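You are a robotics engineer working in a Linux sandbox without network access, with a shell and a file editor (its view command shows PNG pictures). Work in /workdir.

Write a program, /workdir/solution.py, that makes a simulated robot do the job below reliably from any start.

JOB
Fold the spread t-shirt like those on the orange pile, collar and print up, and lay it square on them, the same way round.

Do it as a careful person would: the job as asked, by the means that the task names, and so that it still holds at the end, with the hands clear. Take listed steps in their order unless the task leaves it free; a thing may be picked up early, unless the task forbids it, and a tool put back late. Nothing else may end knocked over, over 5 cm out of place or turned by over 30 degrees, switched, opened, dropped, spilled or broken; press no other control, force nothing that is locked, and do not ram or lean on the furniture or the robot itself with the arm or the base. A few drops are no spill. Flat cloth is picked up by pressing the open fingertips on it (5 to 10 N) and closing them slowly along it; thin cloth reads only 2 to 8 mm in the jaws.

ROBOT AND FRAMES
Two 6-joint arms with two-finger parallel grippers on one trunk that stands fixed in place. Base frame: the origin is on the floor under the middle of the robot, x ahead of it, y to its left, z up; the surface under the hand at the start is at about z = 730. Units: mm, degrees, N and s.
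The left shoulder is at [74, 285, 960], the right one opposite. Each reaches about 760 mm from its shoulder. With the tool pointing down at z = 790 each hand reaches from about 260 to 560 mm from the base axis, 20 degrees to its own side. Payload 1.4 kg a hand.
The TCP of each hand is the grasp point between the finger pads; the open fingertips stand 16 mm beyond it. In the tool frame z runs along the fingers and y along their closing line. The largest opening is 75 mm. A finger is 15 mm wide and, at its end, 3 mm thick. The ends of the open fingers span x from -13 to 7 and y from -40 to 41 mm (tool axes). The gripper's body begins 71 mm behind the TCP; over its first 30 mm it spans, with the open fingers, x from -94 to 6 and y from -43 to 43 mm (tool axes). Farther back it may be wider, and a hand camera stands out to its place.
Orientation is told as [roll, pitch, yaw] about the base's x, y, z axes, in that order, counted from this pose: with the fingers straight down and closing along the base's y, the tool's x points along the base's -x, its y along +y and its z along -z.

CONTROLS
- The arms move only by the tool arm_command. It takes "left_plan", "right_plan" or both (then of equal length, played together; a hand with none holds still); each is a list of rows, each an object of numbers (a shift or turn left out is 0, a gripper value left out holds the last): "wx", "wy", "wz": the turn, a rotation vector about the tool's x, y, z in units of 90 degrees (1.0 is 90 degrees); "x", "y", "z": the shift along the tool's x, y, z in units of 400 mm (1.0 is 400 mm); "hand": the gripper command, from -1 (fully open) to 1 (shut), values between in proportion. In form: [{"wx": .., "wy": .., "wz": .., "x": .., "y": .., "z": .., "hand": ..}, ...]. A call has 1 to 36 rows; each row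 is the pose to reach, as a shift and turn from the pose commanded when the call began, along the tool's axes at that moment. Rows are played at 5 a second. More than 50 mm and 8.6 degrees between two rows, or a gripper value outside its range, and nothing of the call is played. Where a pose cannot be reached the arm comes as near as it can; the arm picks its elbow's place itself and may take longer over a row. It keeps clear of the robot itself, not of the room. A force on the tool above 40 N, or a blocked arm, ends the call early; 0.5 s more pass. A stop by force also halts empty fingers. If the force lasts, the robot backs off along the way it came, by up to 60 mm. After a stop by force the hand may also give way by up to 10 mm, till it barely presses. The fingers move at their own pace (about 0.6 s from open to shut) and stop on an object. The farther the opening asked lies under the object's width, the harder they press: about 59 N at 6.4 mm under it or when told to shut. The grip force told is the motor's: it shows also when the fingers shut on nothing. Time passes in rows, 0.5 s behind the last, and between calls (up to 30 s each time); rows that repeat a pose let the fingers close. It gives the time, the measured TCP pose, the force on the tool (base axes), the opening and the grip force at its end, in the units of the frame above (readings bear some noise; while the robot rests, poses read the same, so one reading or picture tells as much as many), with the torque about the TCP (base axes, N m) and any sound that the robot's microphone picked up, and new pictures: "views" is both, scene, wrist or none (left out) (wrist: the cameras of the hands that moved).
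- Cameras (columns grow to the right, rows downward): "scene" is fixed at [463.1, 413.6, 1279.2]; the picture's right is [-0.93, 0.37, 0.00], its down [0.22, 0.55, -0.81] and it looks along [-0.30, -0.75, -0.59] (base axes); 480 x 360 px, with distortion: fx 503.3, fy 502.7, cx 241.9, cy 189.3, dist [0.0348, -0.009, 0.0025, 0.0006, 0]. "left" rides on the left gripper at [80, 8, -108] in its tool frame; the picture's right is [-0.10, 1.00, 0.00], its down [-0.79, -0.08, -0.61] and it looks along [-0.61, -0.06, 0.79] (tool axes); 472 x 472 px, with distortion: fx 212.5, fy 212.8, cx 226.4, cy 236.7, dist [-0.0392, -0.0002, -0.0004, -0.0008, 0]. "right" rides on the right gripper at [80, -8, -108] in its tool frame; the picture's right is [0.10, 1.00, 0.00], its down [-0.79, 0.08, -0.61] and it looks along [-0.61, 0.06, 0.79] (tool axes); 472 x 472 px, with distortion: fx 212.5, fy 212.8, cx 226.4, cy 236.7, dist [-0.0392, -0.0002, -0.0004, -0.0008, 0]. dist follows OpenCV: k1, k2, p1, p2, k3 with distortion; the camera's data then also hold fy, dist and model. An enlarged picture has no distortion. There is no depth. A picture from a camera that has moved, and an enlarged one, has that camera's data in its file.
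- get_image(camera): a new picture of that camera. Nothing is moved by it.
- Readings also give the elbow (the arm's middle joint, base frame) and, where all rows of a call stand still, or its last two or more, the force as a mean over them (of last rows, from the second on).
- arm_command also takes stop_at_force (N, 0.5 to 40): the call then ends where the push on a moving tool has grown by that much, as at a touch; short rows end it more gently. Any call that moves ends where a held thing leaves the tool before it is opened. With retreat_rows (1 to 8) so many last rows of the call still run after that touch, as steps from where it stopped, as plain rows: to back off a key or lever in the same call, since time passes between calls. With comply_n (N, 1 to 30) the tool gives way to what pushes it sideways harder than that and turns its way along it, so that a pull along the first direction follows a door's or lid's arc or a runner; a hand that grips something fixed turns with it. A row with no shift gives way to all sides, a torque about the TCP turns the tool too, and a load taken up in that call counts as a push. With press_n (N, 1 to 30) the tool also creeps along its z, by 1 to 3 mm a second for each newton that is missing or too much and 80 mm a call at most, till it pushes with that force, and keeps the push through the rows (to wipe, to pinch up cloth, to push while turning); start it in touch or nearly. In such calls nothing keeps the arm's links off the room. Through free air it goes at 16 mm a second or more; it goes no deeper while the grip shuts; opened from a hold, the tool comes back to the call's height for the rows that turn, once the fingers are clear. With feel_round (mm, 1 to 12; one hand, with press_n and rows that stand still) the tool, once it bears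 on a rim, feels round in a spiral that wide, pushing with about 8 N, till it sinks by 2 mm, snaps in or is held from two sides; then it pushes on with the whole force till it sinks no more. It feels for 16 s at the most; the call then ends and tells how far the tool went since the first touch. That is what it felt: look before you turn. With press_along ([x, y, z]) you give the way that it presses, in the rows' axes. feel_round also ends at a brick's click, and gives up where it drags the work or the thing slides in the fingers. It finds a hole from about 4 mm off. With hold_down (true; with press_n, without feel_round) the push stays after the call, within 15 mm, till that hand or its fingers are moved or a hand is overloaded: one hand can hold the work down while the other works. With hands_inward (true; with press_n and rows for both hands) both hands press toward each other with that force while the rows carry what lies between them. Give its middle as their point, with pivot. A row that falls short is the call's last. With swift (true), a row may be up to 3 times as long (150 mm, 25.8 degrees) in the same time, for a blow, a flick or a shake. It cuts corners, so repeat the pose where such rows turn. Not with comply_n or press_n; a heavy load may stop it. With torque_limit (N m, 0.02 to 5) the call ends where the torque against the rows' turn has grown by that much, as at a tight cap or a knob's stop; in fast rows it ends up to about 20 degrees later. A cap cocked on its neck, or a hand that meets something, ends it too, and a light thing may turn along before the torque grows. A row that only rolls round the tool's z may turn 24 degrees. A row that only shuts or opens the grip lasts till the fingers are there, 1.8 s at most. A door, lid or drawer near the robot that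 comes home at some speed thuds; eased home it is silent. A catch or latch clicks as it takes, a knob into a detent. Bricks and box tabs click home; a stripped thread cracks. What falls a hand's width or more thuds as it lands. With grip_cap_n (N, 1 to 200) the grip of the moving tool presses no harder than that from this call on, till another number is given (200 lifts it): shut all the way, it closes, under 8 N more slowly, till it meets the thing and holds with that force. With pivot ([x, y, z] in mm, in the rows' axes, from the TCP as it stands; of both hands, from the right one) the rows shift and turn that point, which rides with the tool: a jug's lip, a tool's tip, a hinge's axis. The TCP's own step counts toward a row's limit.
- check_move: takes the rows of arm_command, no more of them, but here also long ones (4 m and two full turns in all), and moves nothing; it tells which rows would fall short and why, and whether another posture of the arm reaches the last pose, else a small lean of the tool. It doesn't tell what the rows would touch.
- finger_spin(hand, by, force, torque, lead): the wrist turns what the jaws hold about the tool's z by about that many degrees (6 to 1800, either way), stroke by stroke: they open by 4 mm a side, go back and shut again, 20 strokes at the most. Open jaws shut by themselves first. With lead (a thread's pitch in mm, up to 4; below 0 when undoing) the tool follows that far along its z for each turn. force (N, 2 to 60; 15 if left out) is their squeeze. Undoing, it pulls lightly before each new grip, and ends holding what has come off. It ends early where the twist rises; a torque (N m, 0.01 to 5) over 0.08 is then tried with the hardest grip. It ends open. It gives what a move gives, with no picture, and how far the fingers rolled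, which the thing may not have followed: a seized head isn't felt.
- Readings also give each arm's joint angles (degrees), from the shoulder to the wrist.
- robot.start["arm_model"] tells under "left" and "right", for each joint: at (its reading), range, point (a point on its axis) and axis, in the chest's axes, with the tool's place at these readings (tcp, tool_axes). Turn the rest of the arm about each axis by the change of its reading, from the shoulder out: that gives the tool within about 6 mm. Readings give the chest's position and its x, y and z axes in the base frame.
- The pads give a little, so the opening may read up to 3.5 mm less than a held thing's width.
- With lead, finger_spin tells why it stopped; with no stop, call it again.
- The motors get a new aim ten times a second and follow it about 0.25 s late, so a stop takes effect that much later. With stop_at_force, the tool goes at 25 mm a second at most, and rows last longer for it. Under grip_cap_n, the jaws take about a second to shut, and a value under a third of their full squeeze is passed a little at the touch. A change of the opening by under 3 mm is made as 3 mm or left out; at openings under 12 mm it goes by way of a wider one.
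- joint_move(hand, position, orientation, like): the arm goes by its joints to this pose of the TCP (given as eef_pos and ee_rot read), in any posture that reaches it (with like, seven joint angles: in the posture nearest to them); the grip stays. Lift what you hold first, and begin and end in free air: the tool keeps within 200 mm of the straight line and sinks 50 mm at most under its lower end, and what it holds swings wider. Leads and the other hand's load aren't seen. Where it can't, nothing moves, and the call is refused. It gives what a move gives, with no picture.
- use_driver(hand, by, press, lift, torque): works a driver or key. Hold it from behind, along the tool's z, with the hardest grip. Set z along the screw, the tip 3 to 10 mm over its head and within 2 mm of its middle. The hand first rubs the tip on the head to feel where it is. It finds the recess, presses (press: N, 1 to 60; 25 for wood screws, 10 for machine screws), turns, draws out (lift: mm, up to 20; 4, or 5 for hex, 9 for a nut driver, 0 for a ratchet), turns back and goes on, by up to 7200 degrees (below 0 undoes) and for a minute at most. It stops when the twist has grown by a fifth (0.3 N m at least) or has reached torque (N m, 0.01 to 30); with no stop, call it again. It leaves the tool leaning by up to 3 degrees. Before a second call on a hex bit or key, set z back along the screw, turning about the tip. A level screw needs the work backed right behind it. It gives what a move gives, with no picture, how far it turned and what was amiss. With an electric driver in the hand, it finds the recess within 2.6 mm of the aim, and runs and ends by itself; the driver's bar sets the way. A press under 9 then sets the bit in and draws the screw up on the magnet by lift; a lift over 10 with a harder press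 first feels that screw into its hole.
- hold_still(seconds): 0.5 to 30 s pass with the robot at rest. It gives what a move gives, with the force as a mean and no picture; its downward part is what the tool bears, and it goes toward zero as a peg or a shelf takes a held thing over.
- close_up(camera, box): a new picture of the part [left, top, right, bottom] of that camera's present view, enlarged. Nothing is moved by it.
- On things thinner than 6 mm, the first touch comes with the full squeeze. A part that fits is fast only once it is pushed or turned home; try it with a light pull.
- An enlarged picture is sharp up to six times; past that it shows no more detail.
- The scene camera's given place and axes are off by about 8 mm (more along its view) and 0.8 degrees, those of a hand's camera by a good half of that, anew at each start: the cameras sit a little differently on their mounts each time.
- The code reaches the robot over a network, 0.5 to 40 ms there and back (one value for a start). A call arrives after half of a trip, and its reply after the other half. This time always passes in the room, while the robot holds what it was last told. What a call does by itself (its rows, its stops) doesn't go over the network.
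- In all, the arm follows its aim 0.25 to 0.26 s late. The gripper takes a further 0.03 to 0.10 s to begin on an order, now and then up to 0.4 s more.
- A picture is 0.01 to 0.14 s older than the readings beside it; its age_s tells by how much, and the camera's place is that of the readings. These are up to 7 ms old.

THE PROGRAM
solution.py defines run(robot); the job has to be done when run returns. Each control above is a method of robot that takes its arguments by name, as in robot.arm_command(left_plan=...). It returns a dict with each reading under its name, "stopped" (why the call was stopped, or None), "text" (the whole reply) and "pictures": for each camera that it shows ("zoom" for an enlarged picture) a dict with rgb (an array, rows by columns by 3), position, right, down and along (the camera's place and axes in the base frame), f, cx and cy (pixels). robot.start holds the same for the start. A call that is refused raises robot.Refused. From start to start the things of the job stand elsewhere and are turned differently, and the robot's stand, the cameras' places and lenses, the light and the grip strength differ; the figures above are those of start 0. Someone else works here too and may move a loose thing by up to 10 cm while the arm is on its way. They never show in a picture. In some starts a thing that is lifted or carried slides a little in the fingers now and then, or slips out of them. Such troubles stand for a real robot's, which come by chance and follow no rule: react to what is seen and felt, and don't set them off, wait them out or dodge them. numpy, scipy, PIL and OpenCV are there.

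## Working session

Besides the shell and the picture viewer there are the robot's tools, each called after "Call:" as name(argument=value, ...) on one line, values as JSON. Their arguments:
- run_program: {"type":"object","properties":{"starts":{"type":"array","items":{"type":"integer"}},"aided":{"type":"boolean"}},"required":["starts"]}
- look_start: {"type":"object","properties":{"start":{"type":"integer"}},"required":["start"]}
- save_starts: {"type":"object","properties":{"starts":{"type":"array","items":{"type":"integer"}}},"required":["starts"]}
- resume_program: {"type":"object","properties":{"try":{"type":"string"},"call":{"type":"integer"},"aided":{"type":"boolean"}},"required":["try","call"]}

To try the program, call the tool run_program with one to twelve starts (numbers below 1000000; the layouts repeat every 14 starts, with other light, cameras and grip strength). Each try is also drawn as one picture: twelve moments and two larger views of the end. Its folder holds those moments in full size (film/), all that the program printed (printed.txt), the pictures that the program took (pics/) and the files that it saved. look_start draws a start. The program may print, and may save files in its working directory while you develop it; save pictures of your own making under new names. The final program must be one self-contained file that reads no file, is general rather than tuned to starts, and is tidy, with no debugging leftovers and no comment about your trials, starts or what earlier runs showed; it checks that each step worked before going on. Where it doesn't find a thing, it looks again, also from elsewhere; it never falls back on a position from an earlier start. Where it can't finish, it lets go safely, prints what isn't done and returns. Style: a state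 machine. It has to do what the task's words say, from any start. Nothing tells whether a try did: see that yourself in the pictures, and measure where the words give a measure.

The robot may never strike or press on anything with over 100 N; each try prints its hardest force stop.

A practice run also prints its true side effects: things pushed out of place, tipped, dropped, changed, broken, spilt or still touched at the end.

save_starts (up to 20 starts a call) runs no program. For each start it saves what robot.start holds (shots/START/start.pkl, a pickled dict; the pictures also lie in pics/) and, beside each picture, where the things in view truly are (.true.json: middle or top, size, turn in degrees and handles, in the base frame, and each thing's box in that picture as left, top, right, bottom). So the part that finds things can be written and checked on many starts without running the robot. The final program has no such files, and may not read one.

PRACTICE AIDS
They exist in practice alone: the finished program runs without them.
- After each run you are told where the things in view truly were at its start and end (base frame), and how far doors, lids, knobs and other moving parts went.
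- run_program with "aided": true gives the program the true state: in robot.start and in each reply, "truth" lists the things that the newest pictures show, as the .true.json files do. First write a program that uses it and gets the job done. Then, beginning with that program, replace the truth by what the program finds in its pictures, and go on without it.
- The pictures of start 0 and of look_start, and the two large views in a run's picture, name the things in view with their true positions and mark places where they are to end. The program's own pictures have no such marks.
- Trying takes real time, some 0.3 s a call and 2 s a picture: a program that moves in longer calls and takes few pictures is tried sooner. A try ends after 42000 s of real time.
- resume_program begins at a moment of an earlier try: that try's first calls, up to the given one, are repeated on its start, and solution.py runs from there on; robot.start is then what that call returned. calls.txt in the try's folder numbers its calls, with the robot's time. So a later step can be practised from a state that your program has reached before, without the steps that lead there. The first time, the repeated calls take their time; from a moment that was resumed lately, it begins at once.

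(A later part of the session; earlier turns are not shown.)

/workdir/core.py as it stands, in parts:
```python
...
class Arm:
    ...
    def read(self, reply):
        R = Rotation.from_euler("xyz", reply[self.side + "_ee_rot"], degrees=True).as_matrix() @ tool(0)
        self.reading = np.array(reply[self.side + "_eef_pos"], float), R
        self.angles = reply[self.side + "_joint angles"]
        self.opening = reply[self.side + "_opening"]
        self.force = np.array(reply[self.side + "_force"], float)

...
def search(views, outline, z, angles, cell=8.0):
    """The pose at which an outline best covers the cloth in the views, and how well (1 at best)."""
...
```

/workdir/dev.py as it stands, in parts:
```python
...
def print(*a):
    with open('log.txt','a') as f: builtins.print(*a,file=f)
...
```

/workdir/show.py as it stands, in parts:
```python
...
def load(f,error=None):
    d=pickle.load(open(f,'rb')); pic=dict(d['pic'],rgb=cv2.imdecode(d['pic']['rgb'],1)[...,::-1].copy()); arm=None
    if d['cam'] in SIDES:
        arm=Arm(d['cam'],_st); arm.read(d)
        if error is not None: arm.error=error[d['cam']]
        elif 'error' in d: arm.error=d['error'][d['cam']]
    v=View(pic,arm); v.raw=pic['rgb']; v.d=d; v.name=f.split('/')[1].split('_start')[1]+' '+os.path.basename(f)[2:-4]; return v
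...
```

```bash
cd /workdir; ls runs | tail -30; for s in 0 4; do echo "=== $s"; awk '/== halve/{f=1} f' runs/017_start$s/log.txt | head -48 | cut -c1-230; done
```

```text
012_start7
012_start8
012_start9
013_start0
014_start0
015_start0
015_start1
015_start10
015_start11
015_start2
015_start3
015_start4
015_start5
015_start6
015_start7
015_start8
015_start9
016_start8
017_start0
017_start1
017_start10
017_start11
017_start2
017_start3
017_start4
017_start5
017_start6
017_start7
017_start8
017_start9
=== 0
== halve after call 75
  #76 t84.6 r1501 l tip[443,221,992] err[-1,0,-1] told[-1,-3,11] F[-1,0,-3] op 74.5/0 | r tip[439,-115,989] err[-1,0,-2] told[-5,-4,6] F[4,2,2] op 74.5/0 
  > located [ 481.5 -136.9   89.5   86.5   85.9   85.1   73.4] 0.85 0.81
  #80 t87.8 r1508 l tip[404,-111,819] err[-2,0,-4] told[0,1,-10] F[0,0,1] op 74.5/0 | r tip[556,-112,822] err[-1,1,2] told[0,-3,-15] F[1,0,1] op 74.5/0 
  > tracked left [-4.6  7.2 -1.2] 1.0
  > tracked right [-4.   6.7  0.3] 1.0
  #83 t89.3 r1512 l tip[407,-93,781] err[1,3,-5] told[-1,3,-9] F[0,-1,0] op 47.5/0 | r tip[545,-97,781] err[-2,2,-2] told[-2,-1,-11] F[1,0,1] op 47.7/0 
  #84 t90.0 r1514 l tip[405,-94,763] err[-1,2,0] told[-2,2,-13] F[1,-1,0] op 47.5/0 | r tip[545,-97,764] err[-2,1,4] told[-2,-3,-17] F[1,-1,2] op 47.7/0 
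  #85 t90.8 r1526 l tip[406,-96,750] err[0,0,0] told[-3,4,-13] F[0,1,1] op 47.5/0 | r tip[548,-97,752] err[1,1,4] told[-4,-4,-17] F[0,0,2] op 47.7/0 
  #86 t92.1 r1550 l tip[406,-97,741] err[0,-1,2] told[-19,21,-40] F[-1,0,11] op 47.5/0 | r tip[543,-99,731] err[-4,-1,-4] told[-15,-10,-31] F[1,1,7] op 47.7/0 
  #87 t92.8 r1565 l tip[407,-98,741] err[1,-2,3] told[-14,16,-32] F[-2,2,9] op 47.5/0 | r tip[543,-99,731] err[-4,-1,-5] told[-17,-11,-34] F[-1,0,9] op 47.7/0 
  > pressed 1.0
  #90 t95.1 r1655 l tip[422,-94,741] err[3,-18,3] told[-16,33,-31] F[-1,-3,8] op 1.7/26 | r tip[535,-87,731] err[3,-7,-4] told[-24,-4,-35] F[5,2,10] op 3.4/59 
      T mid [477  51 737] top 757 neck [ 486 -122  732] hem [455 240 497 251] slv [426 -55 519 -45]
  #91 t95.8 r1698 l tip[422,-94,741] err[3,-18,3] told[-16,33,-31] F[0,-3,8] op 1.7/26 | r tip[535,-87,731] err[3,-7,-4] told[-24,-5,-35] F[5,1,11] op 3.4/59 
  > grips [50.3 58.4] [ 49.7 -49.9] [-0.   0.8]
  #94 t98.2 r1778 l tip[423,-112,764] err[-8,-75,-104] told[8,74,106] F[-1,-1,0] op 0.0/4 | r tip[535,-121,768] err[-1,-79,-98] told[5,81,93] F[2,0,0] op 3.1/59 STOP stopped in row 5 (left hand): the held thing left the tool; the 
      T mid [491  18 739] top 782 neck [ 497 -156  737] hem [475 208 516 219] slv [438 -85 529 -78]
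  > TROUBLE stopped in row 5 (left hand): the held thing left the tool; the commanded pose is now the measured one
== recover after call 94
  #95 t99.0 r1790 r tip[537,-120,766] err[2,2,6] told[-1,0,-15] F[-4,0,2] op 3.1/59 
  #96 t99.9 r1805 r tip[538,-119,765] err[3,3,5] told[-3,-1,-13] F[-1,0,1] op 40.1/0 
      T mid [492  18 737] top 766 neck [ 498 -157  732] hem [475 208 516 219] slv [438 -85 531 -78]
  #97 t100.8 r1817 l tip[425,-112,796] err[2,0,-4] told[2,-2,16] F[0,0,-1] op 0.0/5 | r tip[539,-118,790] err[1,0,-10] told[-1,1,14] F[0,-1,-1] op 40.1/0 
      T mid [492  18 737] top 757 neck [ 497 -158  732] hem [475 208 516 219] slv [438 -85 531 -78]
  #98 t102.3 r1821 l tip[425,-62,894] err[1,0,-6] told[-1,2,14] F[-1,0,-2] op 0.0/4 | r tip[540,-170,894] err[2,-2,-6] told[-1,1,19] F[0,0,-2] op 40.1/0 
  joint_move left None
  joint_move right None
  #101 t106.9 r1828 l tip[316,430,971] err[2,-1,-3] told[-4,4,1] F[-3,-1,-2] op 75.0/0 | r tip[316,-429,975] err[2,1,0] told[-10,-1,2] F[4,-2,1] op 75.0/0 
  #102 t109.2 r1832 l tip[413,190,992] err[-1,1,-4] told[0,-1,-1] F[-4,2,-3] op 75.0/0 | r tip[407,-138,992] err[-1,1,-2] told[0,0,-1] F[-5,-2,-2] op 75.0/0 
  > forms ('shift', 0.29) ('side', 0.63) ('halve', 0.87) ('carry', 0.76)
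== halve after call 105
  #106 t110.9 r1838 l tip[453,185,990] err[-4,1,-3] told[7,2,-2] F[-3,0,-2] op 75.0/0 | r tip[449,-154,990] err[0,-2,-2] told[9,0,-2] F[-5,-3,-3] op 75.0/0 
  > located [ 503.6 -180.    90.7   82.8   84.6   87.4   77.8] 0.84 0.83
  #110 t114.1 r1846 l tip[422,-157,821] err[-4,-1,-2] told[1,2,-13] F[0,0,1] op 75.0/0 | r tip[572,-154,820] err[-3,0,-1] told[1,-2,-12] F[-3,-1,0] op 75.0/0 
  > tracked left [-5.8  4.  -0.8] 1.0
  > tracked right [-2.7  6.3  0.9] 1.0
  #113 t115.3 r1850 l tip[423,-129,776] err[-5,7,-10] told[8,-6,10] F[3,-4,-1] op 48.1/0 | r tip[565,-135,781] err[2,2,-2] told[0,0,-4] F[-7,-3,-1] op 48.1/0 
  #114 t116.0 r1852 l tip[429,-139,770] err[0,-2,7] told[-1,6,-19] F[0,-1,2] op 48.1/0 | r tip[564,-136,766] err[0,1,6] told[-4,-3,-19] F[0,0,2] op 48.1/0 
  #115 t116.7 r1855 l tip[427,-138,751] err[-1,-1,1] told[-1,6,-16] F[0,-1,1] op 48.1/0 | r tip[564,-136,752] err[1,1,4] told[-5,-3,-17] F[1,0,1] op 48.1/0 
  #116 t118.3 r1894 l tip[428,-140,742] err[0,-3,4] told[-17,24,-47] F[-1,0,10] op 48.1/0 | r tip[559,-138,731] err[-4,-1,-4] told[-16,-7,-31] F[-1,0,6] op 48.1/0 
  > pressed 1.0
  #119 t120.6 r1973 l tip[444,-136,742] err[4,-20,3] told[-21,41,-46] F[-1,-4,10] op 2.9/26 | r tip[553,-129,731] err[5,-10,-4] told[-24,2,-31] F[4,0,10] op 3.4/59 
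      T mid [493   3 737] top 757 neck [ 507 -170  736] hem [467 191 508 204] slv [ 445 -105  535  -94]
  #120 t121.3 r2001 l tip[444,-136,742] err[4,-20,3] told[-21,41,-46] F[0,-3,10] op 2.9/26 | r tip[553,-129,731] err[5,-10,-4] told[-24,2,-31] F[5,1,10] op 3.4/59 
  > grips [56.4 57.4] [ 51.9 -44. ] [-1.2 -1.2]
  #123 t125.9 r2144 l tip[450,-40,860] err[-1,2,-6] told[2,-2,11] F[3,-3,-1] op 2.7/24 | r tip[552,-37,870] err[-3,1,0] told[8,2,-5] F[-8,-1,-1] op 3.4/59 
      T mid [510 -20 775] top 889 neck [518 -72 860] hem [497  93 541 106] slv [478  -2 465  -1]
=== 4
== halve after call 74
  #75 t87.8 r1552 l tip[441,225,990] err[-2,1,-3] told[-1,-4,14] F[0,0,-2] op 74.9/0 | r tip[438,-112,987] err[-1,0,-4] told[-5,-3,7] F[5,3,2] op 74.9/0 
  > located [ 468.2 -132.8   87.1   86.9   84.3   74.8   86.1] 0.97 0.89
  #79 t91.1 r1560 l tip[400,-109,822] err[-1,1,-1] told[-2,0,-11] F[0,1,2] op 74.9/0 | r tip[550,-117,820] err[-1,1,0] told[-1,-3,-14] F[1,1,2] op 74.9/0 
  > tracked left [-6.5  3.5 -1.8] 0.92
  > tracked right [-1.7  3.5 -0.2] 1.0
  #82 t92.2 r1563 l tip[392,-98,785] err[-4,5,-1] told[0,-2,-12] F[0,0,0] op 48.0/0 | r tip[544,-116,780] err[-3,-3,-3] told[2,5,-8] F[-3,-2,0] op 48.0/0 
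  #83 t92.9 r1565 l tip[394,-103,764] err[-2,1,0] told[-2,2,-13] F[0,0,0] op 48.0/0 | r tip[547,-115,763] err[0,-2,2] told[-4,2,-17] F[1,-1,0] op 48.0/0 
  #84 t93.7 r1568 l tip[396,-105,753] err[0,-1,2] told[-4,4,-15] F[0,-1,3] op 48.0/0 | r tip[549,-114,749] err[2,-1,2] told[-7,1,-16] F[1,0,1] op 48.0/0 
  #85 t95.0 r1593 l tip[395,-103,738] err[-1,1,0] told[-17,20,-37] F[-1,2,8] op 48.0/0 | r tip[546,-116,730] err[-1,-2,-5] told[-19,-4,-33] F[-3,-2,6] op 48.0/0 
  #86 t95.8 r1607 l tip[395,-103,738] err[-1,1,-1] told[-20,24,-41] F[-2,2,9] op 48.0/0 | r tip[546,-115,730] err[-1,-2,-5] told[-23,-6,-38] F[1,-2,8] op 48.0/0 
  > pressed 1.0
  #89 t98.0 r1659 l tip[412,-97,738] err[3,-13,-1] told[-24,37,-40] F[0,-2,11] op 0.2/3 | r tip[537,-104,729] err[5,-10,-6] told[-29,1,-37] F[6,0,11] op 2.2/23 
      T mid [481  52 736] top 754 neck [ 482 -121  732] hem [444 245 505 248] slv [432 -52 529 -41]
  #90 t98.8 r1679 l tip[412,-97,738] err[3,-13,-1] told[-24,37,-40] F[0,-2,11] op 0.2/2 | r tip[537,-104,729] err[5,-10,-6] told[-29,1,-37] F[4,0,11] op 2.2/23 
  > TROUBLE the fingers did not catch the cloth
== recover after call 92
  #93 t99.8 r1710 r tip[539,-108,732] err[2,-3,0] told[-2,3,-6] F[5,1,5] op 2.2/23 
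  #94 t100.8 r1733 r tip[541,-108,733] err[4,-3,1] told[-4,3,-6] F[2,-1,3] op 40.1/0 
      T mid [480  54 736] top 756 neck [ 483 -117  735] hem [444 245 504 248] slv [430 -50 527 -37]
  #95 t102.5 r1763 l tip[413,-96,798] err[1,1,-2] told[0,-5,14] F[0,1,-2] op 0.0/0 | r tip[540,-107,795] err[-1,0,-5] told[4,0,16] F[0,1,-1] op 40.1/0 STOP stopped in row 4 (left hand): the held thing left the tool; the commanded 
      T mid [479  54 736] top 754 neck [ 478 -120  732] hem [444 245 505 248] slv [428 -47 526 -37]
  > TROUBLE stopped in row 4 (left hand): the held thing left the tool; the commanded pose is now the measured one
== recover after call 95
  #96 t103.2 r1765 l tip[412,-94,798] err[-1,2,-2] told[3,-6,15] F[-1,2,-2] op 0.0/0 | r tip[541,-107,802] err[1,1,2] told[2,-1,9] F[-2,-1,-2] op 40.1/0 
  #97 t104.7 r1767 l tip[412,-45,897] err[1,0,-3] told[-3,5,8] F[1,-2,0] op 0.0/0 | r tip[537,-156,891] err[-3,1,-9] told[4,-2,20] F[0,0,-2] op 40.1/0 
  joint_move left None
  joint_move right None
  #100 t109.2 r1775 l tip[315,429,972] err[0,-1,-2] told[-2,4,1] F[-3,-1,-2] op 74.6/0 | r tip[316,-430,973] err[1,0,-1] told[-9,-1,3] F[3,-1,1] op 74.9/0 
  #101 t111.6 r1779 l tip[413,188,995] err[-2,-1,-1] told[1,1,-2] F[-4,2,-2] op 74.6/0 | r tip[406,-136,990] err[-2,2,-5] told[1,-1,0] F[-5,-2,-2] op 74.9/0 
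  > forms ('shift', 0.45) ('side', 0.68) ('halve', 0.97) ('carry', 0.8)
== halve after call 104
  #105 t113.1 r1785 l tip[447,219,995] err[0,3,0] told[1,1,-4] F[-6,0,-4] op 74.6/0 | r tip[435,-119,986] err[1,0,-5] told[5,5,1] F[-4,-3,-3] op 74.9/0 
  > located [ 488.  -144.2   89.7   68.7   80.9   93.7   96. ] 0.97 0.97
  #109 t116.4 r1793 l tip[396,-124,821] err[-4,1,-2] told[1,0,-11] F[0,0,2] op 74.6/0 | r tip[551,-126,821] err[0,0,1] told[-1,-2,-15] F[1,1,2] op 74.9/0 
  > tracked left [-8.6  4.9 -1.7] 0.97
  > tracked right [-6.   5.9 -0.7] 0.99
  #112 t118.0 r1797 l tip[401,-102,783] err[2,5,-3] told[-2,0,-10] F[0,0,1] op 47.5/0 | r tip[536,-111,779] err[-1,1,-4] told[2,2,-3] F[-6,-3,0] op 48.0/0 
  #113 t118.7 r1799 l tip[399,-105,764] err[1,2,0] told[-5,0,-13] F[0,0,2] op 47.5/0 | r tip[539,-110,765] err[1,1,5] told[-3,-1,-17] F[0,-1,1] op 48.0/0 
  #114 t119.5 r1806 l tip[398,-105,750] err[0,2,0] told[-6,0,-12] F[-1,0,2] op 47.5/0 | r tip[536,-112,747] err[-2,-1,0] told[-2,-1,-14] F[-1,-2,2] op 48.0/0 
  #115 t120.9 r1833 l tip[398,-106,738] err[-1,1,0] told[-20,17,-38] F[-2,1,8] op 47.5/0 | r tip[537,-112,730] err[-1,0,-4] told[-13,-6,-28] F[-2,-2,7] op 48.0/0 
  > pressed 1.0
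  #118 t123.2 r1889 l tip[412,-103,738] err[1,-16,0] told[-22,34,-37] F[0,-1,10] op 1.9/12 | r tip[531,-104,730] err[8,-11,-4] told[-22,4,-28] F[6,1,9] op 2.2/16 
      T mid [477  40 736] top 754 neck [ 486 -127  743] hem [437 235 498 238] slv [433 -71 524 -53]
  #119 t123.9 r1905 l tip[412,-103,738] err[1,-16,0] told[-22,34,-37] F[-1,-2,10] op 1.9/12 | r tip[531,-104,730] err[8,-11,-4] told[-22,4,-28] F[5,0,9] op 2.2/16 
  > grips [51.  70.3] [ 46.1 -38.8] [-1.1  1.2]
  #122 t128.6 r2042 l tip[425,-35,860] err[0,3,-5] told[0,-3,12] F[4,-3,0] op 1.9/12 | r tip[534,-39,868] err[-1,2,-2] told[7,2,-3] F[-6,-2,-2] op 1.9/15 
      T mid [489 -15 770] top 879 neck [497 -64 850] hem [455 110 518 112] slv [454 -24 439 -41]
```

```bash
cd /workdir; cat t13.py stage.py t10.py; python t10.py 017
```

```text
# pile views before / during / after smoothing
from show import *
run=sys.argv[1]; ims=[];lab=[]; res=float(sys.argv[2])
for s in sys.argv[3:] or range(12):
    fs=files(f'{run}_start{s}','*smooth_right')+files(f'{run}_start{s}','*inspect_right')
    if not fs: continue
    T=[t for t in pickle.load(open(files(f'{run}_start{s}','*carry_right')[0],'rb')).get('truth',[]) if 'size' in t]
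    for f in (fs[0],fs[-2]):
        v=load(f); pc=np.array(T[0]['centre'][:2])
        im=top([v],808,pc[0]-140,pc[0]+140,pc[1]-135,pc[1]+135,res)
        c=pc; cv2.rectangle(im,(int((pc[1]+135-c[1]-90)/res),int((pc[0]+140-c[0]-99.5)/res)),(int((pc[1]+135-c[1]+90)/res),int((pc[0]+140-c[0]+99.5)/res)),(255,255,0))
        ims.append(im); lab.append(str(s))
mont(ims,6,labels=lab)
# stage.py RUN STATE [res] [starts]: overhead picture from the overview taken in STATE
from show import *
import re
run,state=sys.argv[1:3]; res=float(sys.argv[3]) if len(sys.argv)>3 else 1.3
ims=[];lab=[]
for d in sorted(glob.glob(f'runs/{run}_start*'),key=lambda d:int(d.split('start')[1])):
    if len(sys.argv)>4 and d.split('start')[1] not in sys.argv[4:]: continue
    fs=files(d[5:],'*_'+state+'_*')
    if not fs: continue
    if state=='inspect':
        v=load([f for f in fs if 'right' in f][0]); T=[t for t in v.d.get('truth',[]) if 'size' in t]
        pc=np.array(T[0]['centre'][:2]) if T else v.ground(np.array([[0,-.45,1]]),800)[0]
        im=top([v],805,pc[0]-160,pc[0]+150,pc[1]-150,pc[1]+150,res)
        c=pc+[-8,-4]; cv2.rectangle(im,(int((pc[1]+150-c[1]-84)/res),int((pc[0]+150-c[0]-94)/res)),(int((pc[1]+150-c[1]+84)/res),int((pc[0]+150-c[0]+94)/res)),(255,255,0))
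    elif state=='carry':
        im=top([load(fs[2])],742,350,620,-100,190,res)
    else:
        k=[i for i in range(len(fs)-2) if 'left' in fs[i] and 'right' in fs[i+1] and 'scene' in fs[i+2]]
        k=k[-1] if state=='shift' else k[0]
        vs=[load(f) for f in fs[k:k+2]]
        box={'shift':(180,740,-230,400),'side':(220,640,-200,320),'halve':(340,600,-180,290),'carry':(340,620,-110,190),'drape':(330,640,-200,320)}[state]
        im=top(vs,738,*box,res)
    ims.append(im); lab.append(d.split('start')[1])
mont(ims,max(1,min(len(ims),1300//ims[0].shape[1])),labels=lab)
# per start: bundle before the bite and shirt at the end, from the truth kept with the pictures
import sys,re,pickle,glob,numpy as np
run=sys.argv[1]
def tr(f):
    T=pickle.load(open(f,'rb')).get('truth',[]); s=[t for t in T if 'neck' in t]; p=[t for t in T if 'size' in t]
    return (s[0] if s else None),(max(p,key=lambda t:t['centre'][2]) if p else None)
def desc(t,ax):
    c=np.array(t['corners'])[:,:2]; hem=np.array(t['own_corners'])[:2,:2].mean(0); a=np.array(ax,float); b=np.array([-a[1],a[0]])
    o=np.argsort(c@a); back,front=c[o[:2]],c[o[2:]]; back=back[np.argsort(back@b)]; front=front[np.argsort(front@b)]
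    d=back[1]-back[0]; ang=np.degrees(np.arctan2(-d@a,d@b)); r=np.radians(ang); a2=np.cos(r)*a+np.sin(r)*b; b2=np.array([-a2[1],a2[0]]); m=back.mean(0)
    n=np.array(t['neck'][:2])-m
    return 'ang%+3.0f w %3.0f/%3.0f len %3.0f/%3.0f neck %3.0f,%+3.0f hem %3.0f,%+3.0f'%(ang,np.linalg.norm(d),(front[1]-front[0])@b2,*((front-m)@a2),n@a2,n@b2,(hem-m)@a2,(hem-m)@b2),m
for d in sorted(glob.glob(f'runs/{run}_start*'),key=lambda d:int(d.split('start')[1])):
    f=sorted(glob.glob(d+'/v_*carry_right.pkl')); g=sorted(glob.glob(d+'/v_*smooth_right.pkl')+glob.glob(d+'/v_*inspect_right.pkl')); L=open(d+'/log.txt').read()
    if len(f)<3: continue
    b,p0=tr(f[2])[0],tr(f[0])[1]; line='%2s B %s'%(d.split('start')[1],desc(b,(0,1))[0])
    m=re.search(r'> bite (\S+) (\S+)',L)
    if m: line+=' bite %3.0f,%+3.0f'%tuple(map(float,m.groups()))
    if g:
        e,p=tr(g[0]); s,m=desc(e,(1,0)); line+=' | E %s fold %+3.0f,%+3.0f top %d pile%+d'%(s,*(m-np.array(p0['centre'][:2])+(99.5,0)),e['top_z'],p['centre'][0]-p0['centre'][0] if p else 0)
    print(line)
 0 B ang +0 w 170/162 len 169/178 neck 150,-22 hem 167,-17 bite  18, +4 | E ang -1 w 167/164 len 180/183 neck 137,-15 hem 181, -8 fold +26, +2 top 844 pile-1
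 1 B ang +6 w 172/167 len 162/175 neck  90, -6 hem 166, -7 bite  18, +2 | E ang +4 w 164/170 len 172/185 neck 168,-14 hem 175, -9 fold +10, +0 top 830 pile+0
 2 B ang +8 w 168/172 len 176/192 neck 158,-12 hem 182,-14 bite  20, +3 | E ang +5 w 160/167 len 188/202 neck 148,-10 hem 193,-16 fold +13, -2 top 835 pile-1
 3 B ang +5 w 169/164 len 159/162 neck  94, +1 hem 156, +0 bite  19, +1 | E ang -3 w 158/170 len 168/171 neck 181, -2 hem 165, +3 fold +18, +6 top 836 pile+0
 4 B ang -5 w 170/174 len 180/180 neck 170, -6 hem 175, +2 bite  20, +2 | E ang -7 w 155/122 len 189/187 neck 152, -0 hem 174,+10 fold +16, +3 top 832 pile+0
 5 B ang+10 w 166/156 len 160/171 neck 100, -3 hem 155, +2 bite  18, +2 | E ang -6 w 170/141 len 176/173 neck 165,+11 hem 162,+12 fold +16, +6 top 833 pile-17
 6 B ang +6 w 166/156 len 174/180 neck 166,+14 hem 170, +3 bite  19, +4 | E ang +8 w 170/160 len 184/192 neck 156, +2 hem 182, -6 fold +13, -3 top 828 pile+0
 7 B ang -5 w 170/165 len 182/183 neck 156, +1 hem 181,-12 bite  18, +2 | E ang +3 w 156/162 len 191/204 neck 145,+10 hem 196,-20 fold  +8, -6 top 834 pile+0
 8 B ang +1 w 167/157 len 165/163 neck 175, +9 hem 155, +1 bite  18, +2 | E ang +0 w 166/157 len 170/161 neck 159, +8 hem 160, +6 fold +30, -4 top 838 pile-17
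 9 B ang -2 w 171/162 len 181/183 neck 157,-17 hem 178,-13 bite  17, +3 | E ang -1 w 164/164 len 198/200 neck 151, -9 hem 198, -4 fold  +9, -2 top 833 pile+0
10 B ang-10 w 174/146 len 155/160 neck  84, +4 hem 144, +7 bite  17, +2 | E ang +3 w 161/180 len 171/160 neck 180, -8 hem 160, +6 fold +18,-12 top 827 pile-15
11 B ang -4 w 169/158 len 167/185 neck 154,-21 hem 174,-11 bite  19, +2 | E ang +3 w 157/160 len 185/197 neck 148,-13 hem 188, -5 fold +10, -6 top 835 pile+0
```

```bash
cd /workdir; python t13.py 017 1.25; cp tmp/a.png tmp/b.png; python stage.py 017 carry 1.0; grep -A22 "== smooth" runs/017_start2/log.txt | cut -c1-200 | head -40
```

```text
== smooth after call 131
  #132 t157.8 r2927 r tip[312,-323,993] err[0,0,-3] told[1,-1,2] F[-4,0,-2] op 75.0/0 
  #134 t160.1 r2934 r tip[328,-351,925] err[0,0,-2] told[-1,-2,-7] F[0,0,2] op 75.0/0 
  #136 t163.1 r2940 r tip[310,-333,852] err[-4,1,-3] told[3,0,-3] F[2,-1,1] op 14.7/0 
  #137 t164.0 r2947 r tip[310,-334,824] err[-5,0,-1] told[2,2,-7] F[-1,0,2] op 14.7/0 
  #138 t164.8 r2969 r tip[311,-334,811] err[-3,0,-1] told[-1,2,-7] F[0,0,2] op 14.7/0 
  #139 t165.7 r3013 r tip[313,-333,802] err[-2,0,2] told[-4,3,-9] F[0,0,4] op 14.8/0 
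  #140 t167.4 r3109 r tip[315,-346,803] err[1,-13,3] told[8,-10,-9] F[-4,5,8] op 74.5/0 
      T mid [ 307 -336  801] top 835 neck [ 380 -337  801] hem [ 422 -300  429 -371] slv [ 302 -282  288 -323]
  #141 t168.3 r3150 r tip[339,-361,855] err[8,-1,0] told[-6,-3,8] F[0,0,0] op 75.0/0 
  #142 t170.6 r3164 r tip[310,-315,855] err[-5,-2,0] told[1,2,1] F[4,-1,-1] op 14.7/0 
  #143 t171.7 r3167 r tip[310,-313,823] err[-4,0,-2] told[1,1,-6] F[-1,-1,2] op 14.7/0 
  #144 t172.4 r3179 r tip[311,-313,811] err[-3,1,-1] told[-1,1,-7] F[1,0,2] op 14.7/0 
  #145 t173.3 r3213 r tip[312,-313,802] err[-2,0,2] told[-4,1,-9] F[0,-1,6] op 14.7/0 
  #146 t175.1 r3292 r tip[321,-294,801] err[7,20,1] told[1,8,-8] F[-3,-2,7] op 74.8/0 
  #147 t176.0 r3326 r tip[339,-287,856] err[9,0,1] told[-6,4,7] F[-1,-2,-1] op 75.0/0 
  #148 t177.7 r3334 r tip[314,-320,997] err[1,2,1] told[-3,-2,7] F[0,0,-1] op 75.0/0 
  #150 t179.1 r3338 r tip[255,-330,858] err[-9,3,3] told[6,-3,-9] F[0,1,1] op 15.3/0 
  #151 t180.0 r3344 r tip[260,-332,825] err[-4,1,0] told[0,-1,-7] F[0,0,2] op 15.3/0 
  #152 t180.7 r3364 r tip[262,-333,812] err[-3,1,0] told[-2,0,-6] F[0,0,2] op 15.3/0 
  #153 t181.6 r3401 r tip[263,-333,804] err[-1,1,4] told[-5,0,-9] F[0,0,6] op 15.3/0 
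  #154 t183.4 r3465 r tip[260,-348,803] err[-4,-15,3] told[-1,-13,-7] F[-1,6,9] op 74.1/0 
      T mid [ 304 -342  800] top 827 neck [ 377 -341  802] hem [ 419 -303  429 -373] slv [ 299 -288  286 -329]
```

View /workdir/tmp/b.png

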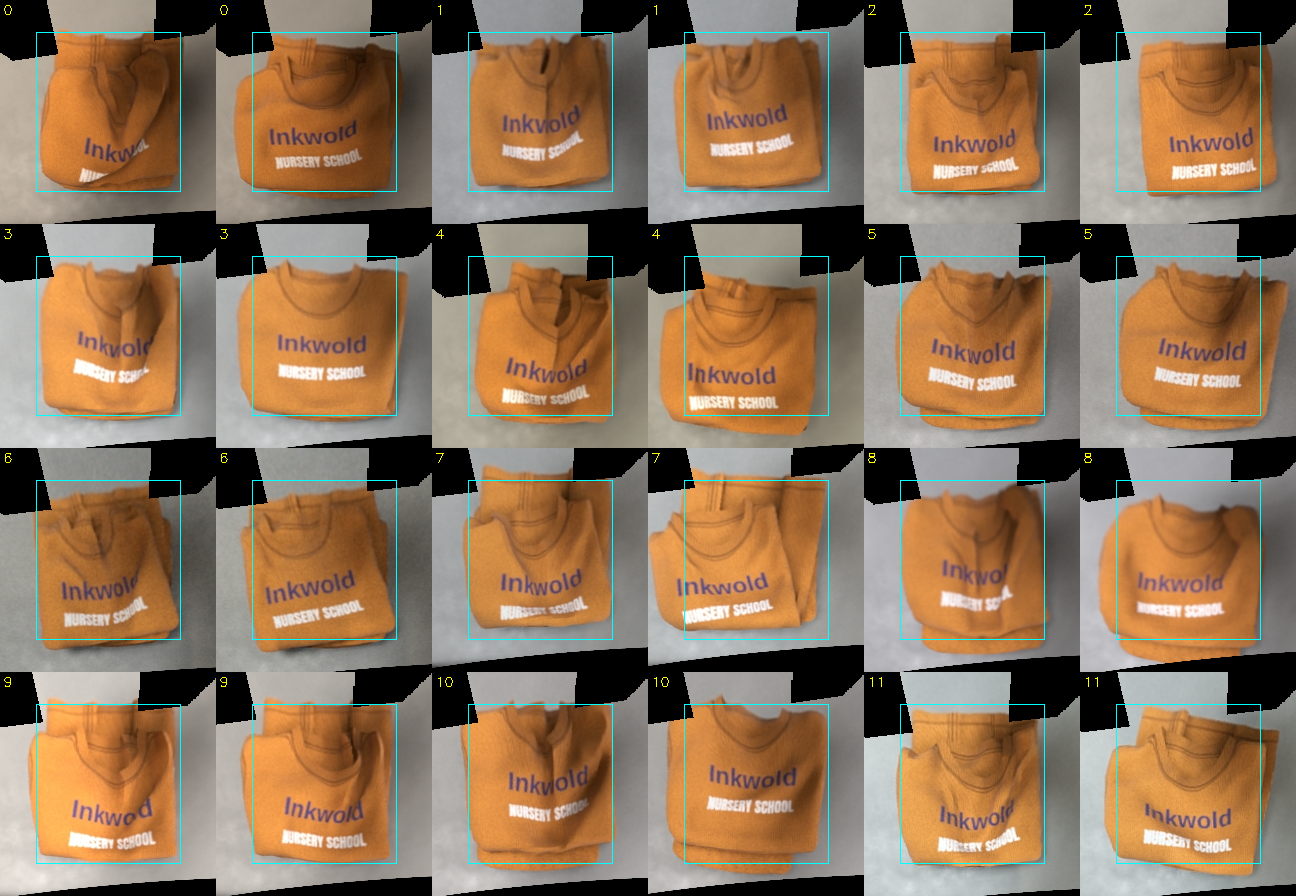

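View /workdir/tmp/a.png

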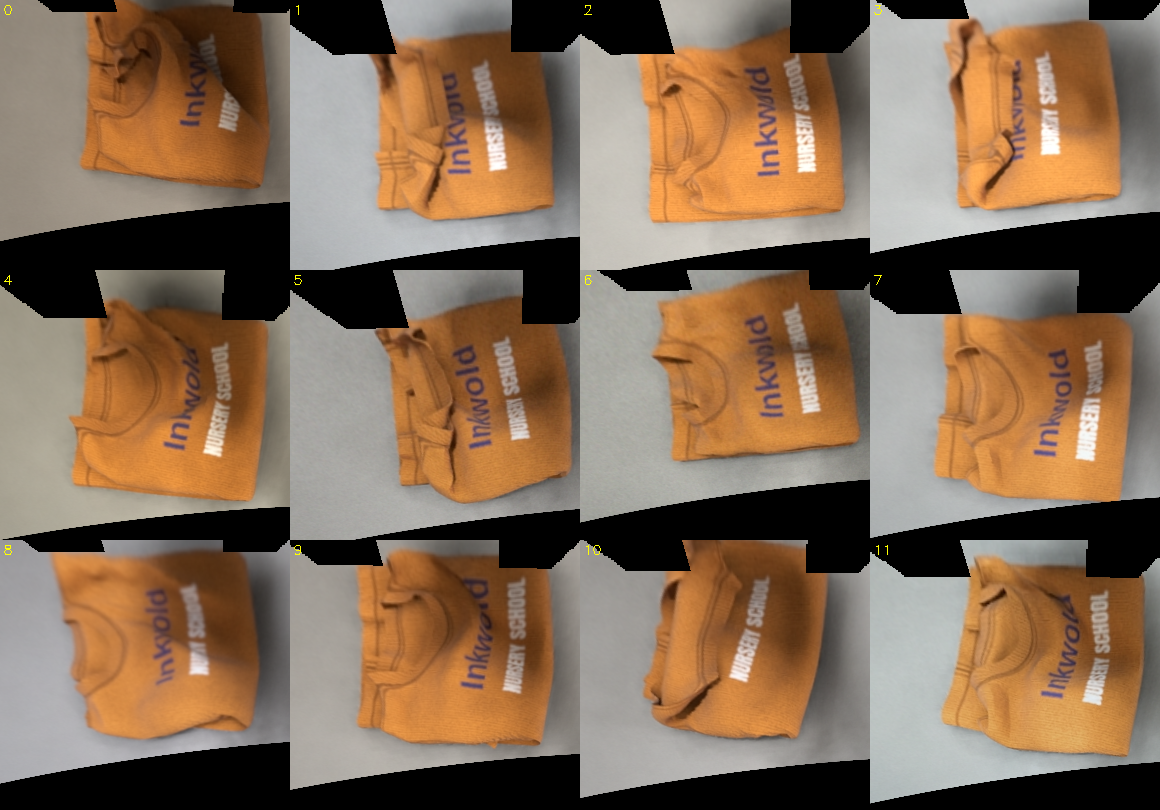

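```bash
cd /workdir; cat > t14.py <<'E'
# halving: what was measured against the split that resulted
import sys,re,pickle,glob,numpy as np
def tr(f):
    T=pickle.load(open(f,'rb')).get('truth',[]); s=[t for t in T if 'neck' in t]; return s[0] if s else None
num=lambda s:[float(x) for x in re.findall(r'-?\d+\.?\d*',s)]
for run in sys.argv[1:]:
  for d in sorted(glob.glob(f'runs/{run}_start*'),key=lambda d:int(d.split('start')[1])):
    L=open(d+'/log.txt').read()
    if '== carry' not in L: continue
    H=L[:L.index('== carry')]; H=H[H.rindex('== halve'):]
    g=num(re.search(r'> grips (.*)',H).group(1)); hm=num(re.search(r'> hem (.*)',H).group(1))
    calls=[l for l in H.split('\n') if l.startswith('  #') and ' | ' in l]
    i=[k for k,l in enumerate(H.split('\n')) if '> grips' in l][0]; lines=H.split('\n')
    pin=[l for l in lines[:i] if l.startswith('  #')][-1]; after=[l for l in lines[i:] if l.startswith('  #')]
    ops=re.findall(r'op (\S+)/',pin); z=[num(x)[2] for x in re.findall(r'tip(\[.*?\])',pin)]; err=[num(x) for x in re.findall(r'err(\[.*?\])',pin)]
    land=[num(x) for x in re.findall(r'tip(\[.*?\])',after[1])]
    f=sorted(glob.glob(d+'/v_*carry_right.pkl')); b=tr(f[2]); c=np.array(b['corners'])[:,:2]; fold=np.sort(c[:,1])[:2].mean(); hemy=np.array(b['own_corners'])[:2,1].mean()
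    e=sorted(glob.glob(d+'/v_*smooth_right.pkl')+glob.glob(d+'/v_*inspect_right.pkl')); split=np.nan
    if e: t=tr(e[0]); split=t['neck'][0]-np.array(t['own_corners'])[:2,0].mean()
    print(d[5:].replace('_start',' '),'u %2.0f %2.0f op %s z %d %d erry %+3.0f %+3.0f | hem y %3.0f res %+3.0f | back %3.0f %3.0f | true hem %3.0f Lb %3.0f | neck-hem %+3.0f'%(g[0],g[2],' '.join(ops),*z,err[0][1],err[1][1],hm[1],hm[4],hm[1]-land[0][1],hm[1]-land[1][1],hemy,hemy-fold,split))
E
python t14.py 015 017
```

```text
Traceback (most recent call last):
  File "/workdir/t14.py", line 11, in <module>
    g=num(re.search(r'> grips (.*)',H).group(1)); hm=num(re.search(r'> hem (.*)',H).group(1))
          ^^^^^^^^^^^^^^^^^^^^^^^^^^^^^^^^^^
AttributeError: 'NoneType' object has no attribute 'group'
```

```bash
cd /workdir; sed -i "s/g=num(re.search(r'> grips (.\*)',H).group(1)); hm/g=num(re.search(r'> grips (.*)',H).group(1)) if '> grips' in H else [0]*4; hm/; s/if '> grips' in l\]\[0\]/if '> grips' in l or '> hem' in l][0]/" t14.py; python t14.py 017; grep -A16 "== halve" runs/015_start1/log.txt | cut -c1-200 | tail -12;  awk '/== halve/{f=1} /== carry/{f=0} f' runs/017_start3/log.txt | cut -c1-200 | tail -22
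```

```text
017 0 u 56 52 op 2.9 3.4 z 742 731 erry -20 -10 | hem y  96 res  -4 | back  46  38 | true hem  96 Lb 167 | neck-hem -44
017 1 u 48 45 op 3.3 3.3 z 739 735 erry -13  -6 | hem y 100 res  -0 | back  40  41 | true hem  98 Lb 166 | neck-hem  -6
017 2 u 40 37 op 2.6 2.1 z 743 738 erry -19  -7 | hem y 109 res  +9 | back  44  26 | true hem 114 Lb 182 | neck-hem -45
017 3 u 46 45 op 3.1 3.1 z 742 731 erry -20  -8 | hem y 100 res  -0 | back  40  45 | true hem 106 Lb 155 | neck-hem +16
017 4 u 51 46 op 1.9 2.2 z 738 730 erry -16 -11 | hem y 105 res  +5 | back  32  35 | true hem 108 Lb 174 | neck-hem -24
017 5 u 49 46 op 2.6 4.0 z 734 736 erry -12  -6 | hem y  88 res -12 | back  52  31 | true hem  80 Lb 152 | neck-hem  +4
017 6 u 45 44 op 3.4 3.1 z 743 730 erry -17  -9 | hem y  94 res  -6 | back  46  37 | true hem  92 Lb 168 | neck-hem -28
017 7 u 44 43 op 3.2 2.5 z 745 731 erry -18 -10 | hem y 108 res  +8 | back  35  34 | true hem 110 Lb 179 | neck-hem -52
017 8 u 48 43 op 2.9 3.2 z 738 728 erry -14  -7 | hem y 101 res  +1 | back  41  43 | true hem 106 Lb 154 | neck-hem  -2
017 9 u 48 41 op 2.9 3.1 z 739 733 erry -17  -9 | hem y 111 res +11 | back  37  34 | true hem 105 Lb 178 | neck-hem -47
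017 10 u 48 46 op 2.4 3.1 z 739 738 erry -13  -8 | hem y  96 res  -4 | back  31  49 | true hem 103 Lb 143 | neck-hem +20
017 11 u 53 40 op 3.4 3.0 z 742 734 erry -18 -10 | hem y 103 res  +3 | back  36  30 | true hem  96 Lb 173 | neck-hem -40
  > tracked right [-5.4  6.7 -0.6] 1.0
  #81 t92.0 r1356 l tip[402,-107,784] err[-4,4,-2] told[4,2,-11] F[0,0,0] op 48.0/0 | r tip[549,-106,786] err[-2,0,2] told[-2,1,-16] F[0,0,1] op 47.9/0 
  #82 t92.7 r1358 l tip[406,-109,765] err[0,1,1] told[-1,4,-15] F[0,-1,1] op 48.0/0 | r tip[548,-104,763] err[-3,2,3] told[-1,-3,-16] F[1,0,1] op 47.9/0 
  #83 t93.4 r1364 l tip[406,-110,751] err[0,1,1] told[-2,4,-14] F[0,-1,1] op 48.0/0 | r tip[551,-104,751] err[0,2,3] told[-3,-5,-16] F[1,0,2] op 47.9/0 
  #84 t94.7 r1401 l tip[407,-111,740] err[1,0,2] told[-18,22,-40] F[0,-1,10] op 48.0/0 | r tip[549,-106,736] err[-1,0,0] told[-17,-11,-35] F[-2,-1,8] op 47.9/0 
  > pressed 1.0
  #87 t97.0 r1475 l tip[424,-106,740] err[6,-15,1] told[-23,38,-39] F[0,-4,10] op 2.4/60 | r tip[543,-96,736] err[8,-8,0] told[-26,-3,-35] F[4,1,10] op 4.0/24 
      T mid [476  35 737] top 754 neck [ 484 -135  734] hem [434 229 491 233] slv [430 -71 524 -68]
  #88 t97.7 r1494 l tip[424,-106,740] err[6,-15,1] told[-23,37,-39] F[0,-3,9] op 2.4/59 | r tip[543,-96,736] err[8,-8,0] told[-26,-3,-35] F[4,0,10] op 4.0/24 
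  #91 t102.5 r1655 l tip[426,-38,850] err[2,2,-5] told[-1,-2,10] F[3,-3,-1] op 2.2/59 | r tip[539,-38,854] err[-4,1,-1] told[9,2,-4] F[-6,-3,0] op 3.8/22 
      T mid [480 -33 768] top 866 neck [482 -67 834] hem [448  80 507  80] slv [438 -33 494   0]
  > hem [505.6  90.9  89.8] [13.8 -9.1 -0.5] [1.  0.4] [80, 76]
  > tracked left [-1.2  8.9 -0.8] 1.0
  > tracked right [-6.5  6.7 -0.5] 1.0
  #83 t92.1 r1646 l tip[412,-103,784] err[2,3,-2] told[-1,3,-11] F[0,1,1] op 48.0/0 | r tip[552,-107,781] err[0,1,-2] told[-4,0,-12] F[0,1,2] op 47.6/0 
  #84 t92.8 r1647 l tip[412,-104,764] err[1,3,1] told[-4,1,-14] F[-1,0,1] op 48.0/0 | r tip[550,-109,763] err[-2,0,3] told[-2,0,-17] F[0,0,2] op 47.6/0 
  #85 t93.5 r1658 l tip[411,-106,752] err[1,1,2] told[-5,2,-14] F[0,-2,1] op 48.0/0 | r tip[552,-108,751] err[0,0,3] told[-4,-1,-17] F[0,0,2] op 47.6/0 
  #86 t94.9 r1685 l tip[412,-109,741] err[2,-2,3] told[-22,20,-41] F[-2,1,10] op 48.0/0 | r tip[549,-109,731] err[-3,0,-4] told[-18,-8,-33] F[-4,-2,7] op 47.6/0 
  > pressed 1.0
  #89 t97.5 r1748 l tip[428,-106,742] err[5,-20,3] told[-26,38,-40] F[0,-2,10] op 3.1/22 | r tip[541,-99,731] err[5,-8,-4] told[-25,0,-33] F[5,0,10] op 3.1/54 
      T mid [477  44 736] top 752 neck [ 489 -129  732] hem [430 236 491 241] slv [436 -66 529 -49]
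  #90 t98.3 r1766 l tip[428,-106,742] err[5,-20,3] told[-26,38,-40] F[-1,-2,10] op 3.1/22 | r tip[541,-99,731] err[5,-8,-4] told[-25,0,-33] F[5,1,10] op 3.1/54 
  > grips [45.9 60.1] [ 44.9 -55. ] [2.7 2. ]
  #93 t102.8 r1869 l tip[432,-36,861] err[1,3,-7] told[0,-2,13] F[3,-2,0] op 3.1/21 | r tip[536,-39,865] err[-5,2,-3] told[10,1,-3] F[-6,-3,0] op 2.7/53 
      T mid [492 -11 777] top 880 neck [492 -49 834] hem [462 100 524 102] slv [446 -12 484  12]
  > hem [501.8  99.7  91. ] [14.7 -0.3 -0.1] [1.] 87
  #95 t105.2 r1933 l tip[447,60,755] err[3,1,2] told[-6,6,-13] F[-1,0,3] op 3.1/21 | r tip[548,55,753] err[-6,-3,0] told[1,3,-15] F[0,0,1] op 2.7/54 
      T mid [499  28 743] top 773 neck [500  32 761] hem [464 101 523 105] slv [463  56 496  10]
  #99 t106.2 r1979 l tip[450,60,755] err[5,1,2] told[-8,6,-13] F[0,-1,3] op 36.3/0 | r tip[554,59,756] err[0,1,3] told[-4,-1,-18] F[1,-1,2] op 35.9/0 
      T mid [502  30 744] top 775 neck [501  45 756] hem [467 104 524 107] slv [465  57 498  10]
  #100 t107.9 r2034 l tip[450,66,863] err[5,-1,-1] told[-2,-1,11] F[1,0,0] op 36.3/0 | r tip[560,68,858] err[5,2,-5] told[-2,-4,19] F[0,0,-3] op 35.9/0 
      T mid [501  30 745] top 791 neck [500  44 755] hem [466 105 524 107] slv [464  58 498  10]
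  #101 t109.6 r2067 l tip[458,210,919] err[8,-5,-4] told[-8,10,0] F[-6,1,-2] op 36.3/0 
  #102 t111.7 r2072 l tip[312,431,972] err[-2,1,-2] told[-4,-3,4] F[4,2,1] op 36.3/0 
```

```bash
cd /workdir; cat > t15.py <<'E'
import sys,re,glob,numpy as np
num=lambda s:[float(x) for x in re.findall(r'-?\d+\.?\d*',s)]
for run in sys.argv[1:]:
  for d in sorted(glob.glob(f'runs/{run}_start*'),key=lambda d:int(d.split('start')[1])):
    L=open(d+'/log.txt').read()
    if '== carry' not in L: continue
    H=L[:L.index('== carry')]; H=H[H.rindex('== halve'):]; lines=H.split('\n')
    i=[k for k,l in enumerate(lines) if '> hem' in l][0]
    out=[]
    for k in range(i-2,len(lines)-1):
        if lines[k].startswith('  #') and ' | ' in lines[k] and 'T mid' in lines[k+1]:
            tips=np.mean([num(x) for x in re.findall(r'tip(\[.*?\])',lines[k])],0); t=num(lines[k+1]); hem=(t[8]+t[10])/2
            out.append('back %3.0f h %3.0f: neck %+3.0f,%+3.0f mid %3.0f,%2.0f top %+3.0f'%(hem-tips[1],tips[2]-733,t[5]-tips[1],t[6]-tips[2],hem-t[1],t[2]-733,t[3]-tips[2]))
    print(d[5:].replace('_start',' '),' | '.join(out[:2]),'|',out[-1][15:] if out else '')
E
python t15.py 015 017; python t10.py 015 | cut -c1-150
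```

```text
015 0 back 152 h 132: neck -24, -6 mid 128,39 top +16 | back  48 h  18: neck -14,+11 mid  90,10 top +23 |  neck -12,-92 mid  90,11 top -76
015 1 back 118 h 119: neck -29,-18 mid 113,35 top +14 | back  36 h  20: neck -20,+10 mid  81, 9 top +20 |  neck -38,-92 mid  84,11 top -67
015 2 back 136 h 130: neck -27, -9 mid 121,39 top  +8 | back  44 h  22: neck -18, +8 mid  86,10 top +20 |  neck -13,-91 mid  86,11 top -66
015 3 back 144 h 144: neck -16,-20 mid 118,48 top +16 | back  41 h  18: neck -17, +8 mid  72,10 top +32 |  neck -25,-108 mid  74,12 top -68
015 4 back  56 h  18: neck -13, +4 mid  76, 9 top +24 | back  55 h  20: neck -14, -4 mid  76, 9 top +26 |  neck -18,-112 mid  76,10 top -66
015 5 back 128 h 132: neck -22, -2 mid 106,40 top +22 | back  30 h  20: neck -22,+12 mid  75,10 top +28 |  neck -32,-108 mid  77,11 top -74
015 6 back 144 h 146: neck -28, -1 mid 124,45 top +14 | back  39 h  20: neck  -3, +6 mid  82,10 top +17 |  neck  -2,-94 mid  82,11 top -68
015 7 back 105 h 120: neck  -6, -0 mid 108,37 top +24 | back  32 h  18: neck -17,+14 mid  80,10 top +30 |  neck  -8,-94 mid  82,11 top -68
015 9 back 132 h 147: neck -32, -6 mid 118,46 top +13 | back  25 h  22: neck  -7, -0 mid  87,12 top +28 |  neck  -4,-107 mid  87,13 top -70
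015 10 back 134 h 118: neck -23, -4 mid 126,31 top +14 | back  32 h  20: neck -16, +6 mid  95,11 top +34 |  neck  +6,-128 mid  94,11 top -78
015 11 back 140 h 132: neck -32,-14 mid 124,35 top +14 | back  45 h  20: neck -26, +2 mid  94, 9 top +20 |  neck -29,-108 mid  96,10 top -78
017 0 back 138 h 132: neck -34, -5 mid 120,42 top +24 | back  46 h  19: neck -21,+13 mid  92,11 top +33 |  neck +18,-102 mid  90,12 top -78
017 1 back 136 h 131: neck -34,-18 mid 118,41 top +11 | back  39 h  20: neck -34, +8 mid  84, 9 top +22 |  neck -45,-106 mid  86,11 top -76
017 2 back 148 h 130: neck -30,-16 mid 136,31 top  +8 | back  42 h  20: neck  +5, +6 mid 104, 9 top +14 |  neck  +8,-122 mid 107,10 top -89
017 3 back 138 h 130: neck -12,-29 mid 112,44 top +17 | back  46 h  21: neck -26, +7 mid  75,10 top +19 |  neck -23,-106 mid  76,12 top -70
017 4 back 148 h 131: neck -27,-14 mid 126,37 top +15 | back  40 h  19: neck -10,+15 mid  94,10 top +23 |  neck +21,-130 mid  94,10 top -96
017 5 back 114 h 132: neck -20, -8 mid 102,40 top +18 | back  32 h  22: neck -14,+16 mid  76,11 top +20 |  neck -28,-98 mid  80,13 top -70
017 6 back 126 h 130: neck -21,-12 mid 118,36 top +15 | back  36 h  21: neck  -2, +4 mid  89,10 top +15 |  neck +27,-110 mid  90,10 top -92
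017 7 back 148 h 132: neck  +2, -1 mid 136,34 top +12 | back  38 h  20: neck  +2, -2 mid 100,10 top +18 |  neck  +6,-116 mid 104,10 top -90
017 8 back 135 h 132: neck -24, +2 mid 112,40 top +22 | back  44 h  22: neck -12,+10 mid  78,11 top +28 |  neck +60,-122 mid  76,11 top -76
017 9 back 142 h 132: neck -37,-12 mid 134,34 top +18 | back  32 h  16: neck -22,+13 mid 102,10 top +32 |  neck  -2,-128 mid 103,10 top -92
017 10 back 127 h 132: neck -24,-16 mid 102,44 top +16 | back  42 h  22: neck -27, +4 mid  67,10 top +24 |  neck -22,-102 mid  66,12 top -70
017 11 back 141 h 131: neck -34, -8 mid 126,36 top +15 | back  35 h  22: neck  -2, -4 mid  95,10 top +14 |  neck  -2,-116 mid  96,10 top -93
 0 B ang +6 w 170/167 len 173/172 neck 113,-23 hem 169, +5 bite  26, +9 | E ang +0 w 160/169 len 180/182 neck 158,-11 hem 181, +4 fold +16, -8 top 836
 1 B ang +7 w 172/169 len 160/166 neck  95, -6 hem 164, +0 bite  26,+10 | E ang +7 w 171/169 len 168/181 neck 169,-10 hem 172, -2 fold +12,-12 top 834
 2 B ang+11 w 170/169 len 157/175 neck 113,-24 hem 164, -8 bite  25,+10 | E ang +6 w 163/168 len 176/183 neck 167,+10 hem 178, -6 fold  +6,-17 top 828
 3 B ang+14 w 170/169 len 158/153 neck  86,-34 hem 156, +9 bite  26, +8 | E ang +4 w 161/177 len 170/162 neck 171,-27 hem 165,+22 fold +12,-16 top 832
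 4 B ang+10 w 171/170 len 156/166 neck  88,-10 hem 156, -7 bite  26,+10 | E ang +4 w 164/171 len 162/179 neck 172, -8 hem 167,-15 fold +20, -4 top 839
 5 B ang +5 w 170/170 len 157/170 neck  99, +0 hem 154, -6 bite  25, +8 | E ang +1 w 161/166 len 171/180 neck 167, -2 hem 166, -4 fold +12, -4 top 829
 6 B ang +6 w 175/169 len 152/172 neck 128, +5 hem 158, -9 bite  27, +7 | E ang +3 w 158/168 len 169/188 neck 158,+12 hem 177, -8 fold +22, -4 top 833
 7 B ang +2 w 166/167 len 152/168 neck 119, +7 hem 156,-17 bite  25, +8 | E ang -4 w 169/188 len 163/141 neck 170,+23 hem 161, -9 fold +11,-10 top 828
 9 B ang -6 w 175/172 len 161/172 neck 148,-21 hem 165, -0 bite  26, +9 | E ang -1 w 142/151 len 177/132 neck 143,+10 hem 163,+47 fold +34,-23 top 843
10 B ang -4 w 168/157 len 175/183 neck 159,-10 hem 172, -4 bite  26, +7 | E ang+16 w 163/157 len 186/198 neck 146,-21 hem 187,-14 fold +16,-17 top 835
11 B ang +5 w 173/163 len 177/182 neck 104, -8 hem 175, +2 bite  34, +7 | E ang +6 w 162/168 len 187/195 neck 160, +4 hem 188, -4 fold  -4,-22 top 830
```

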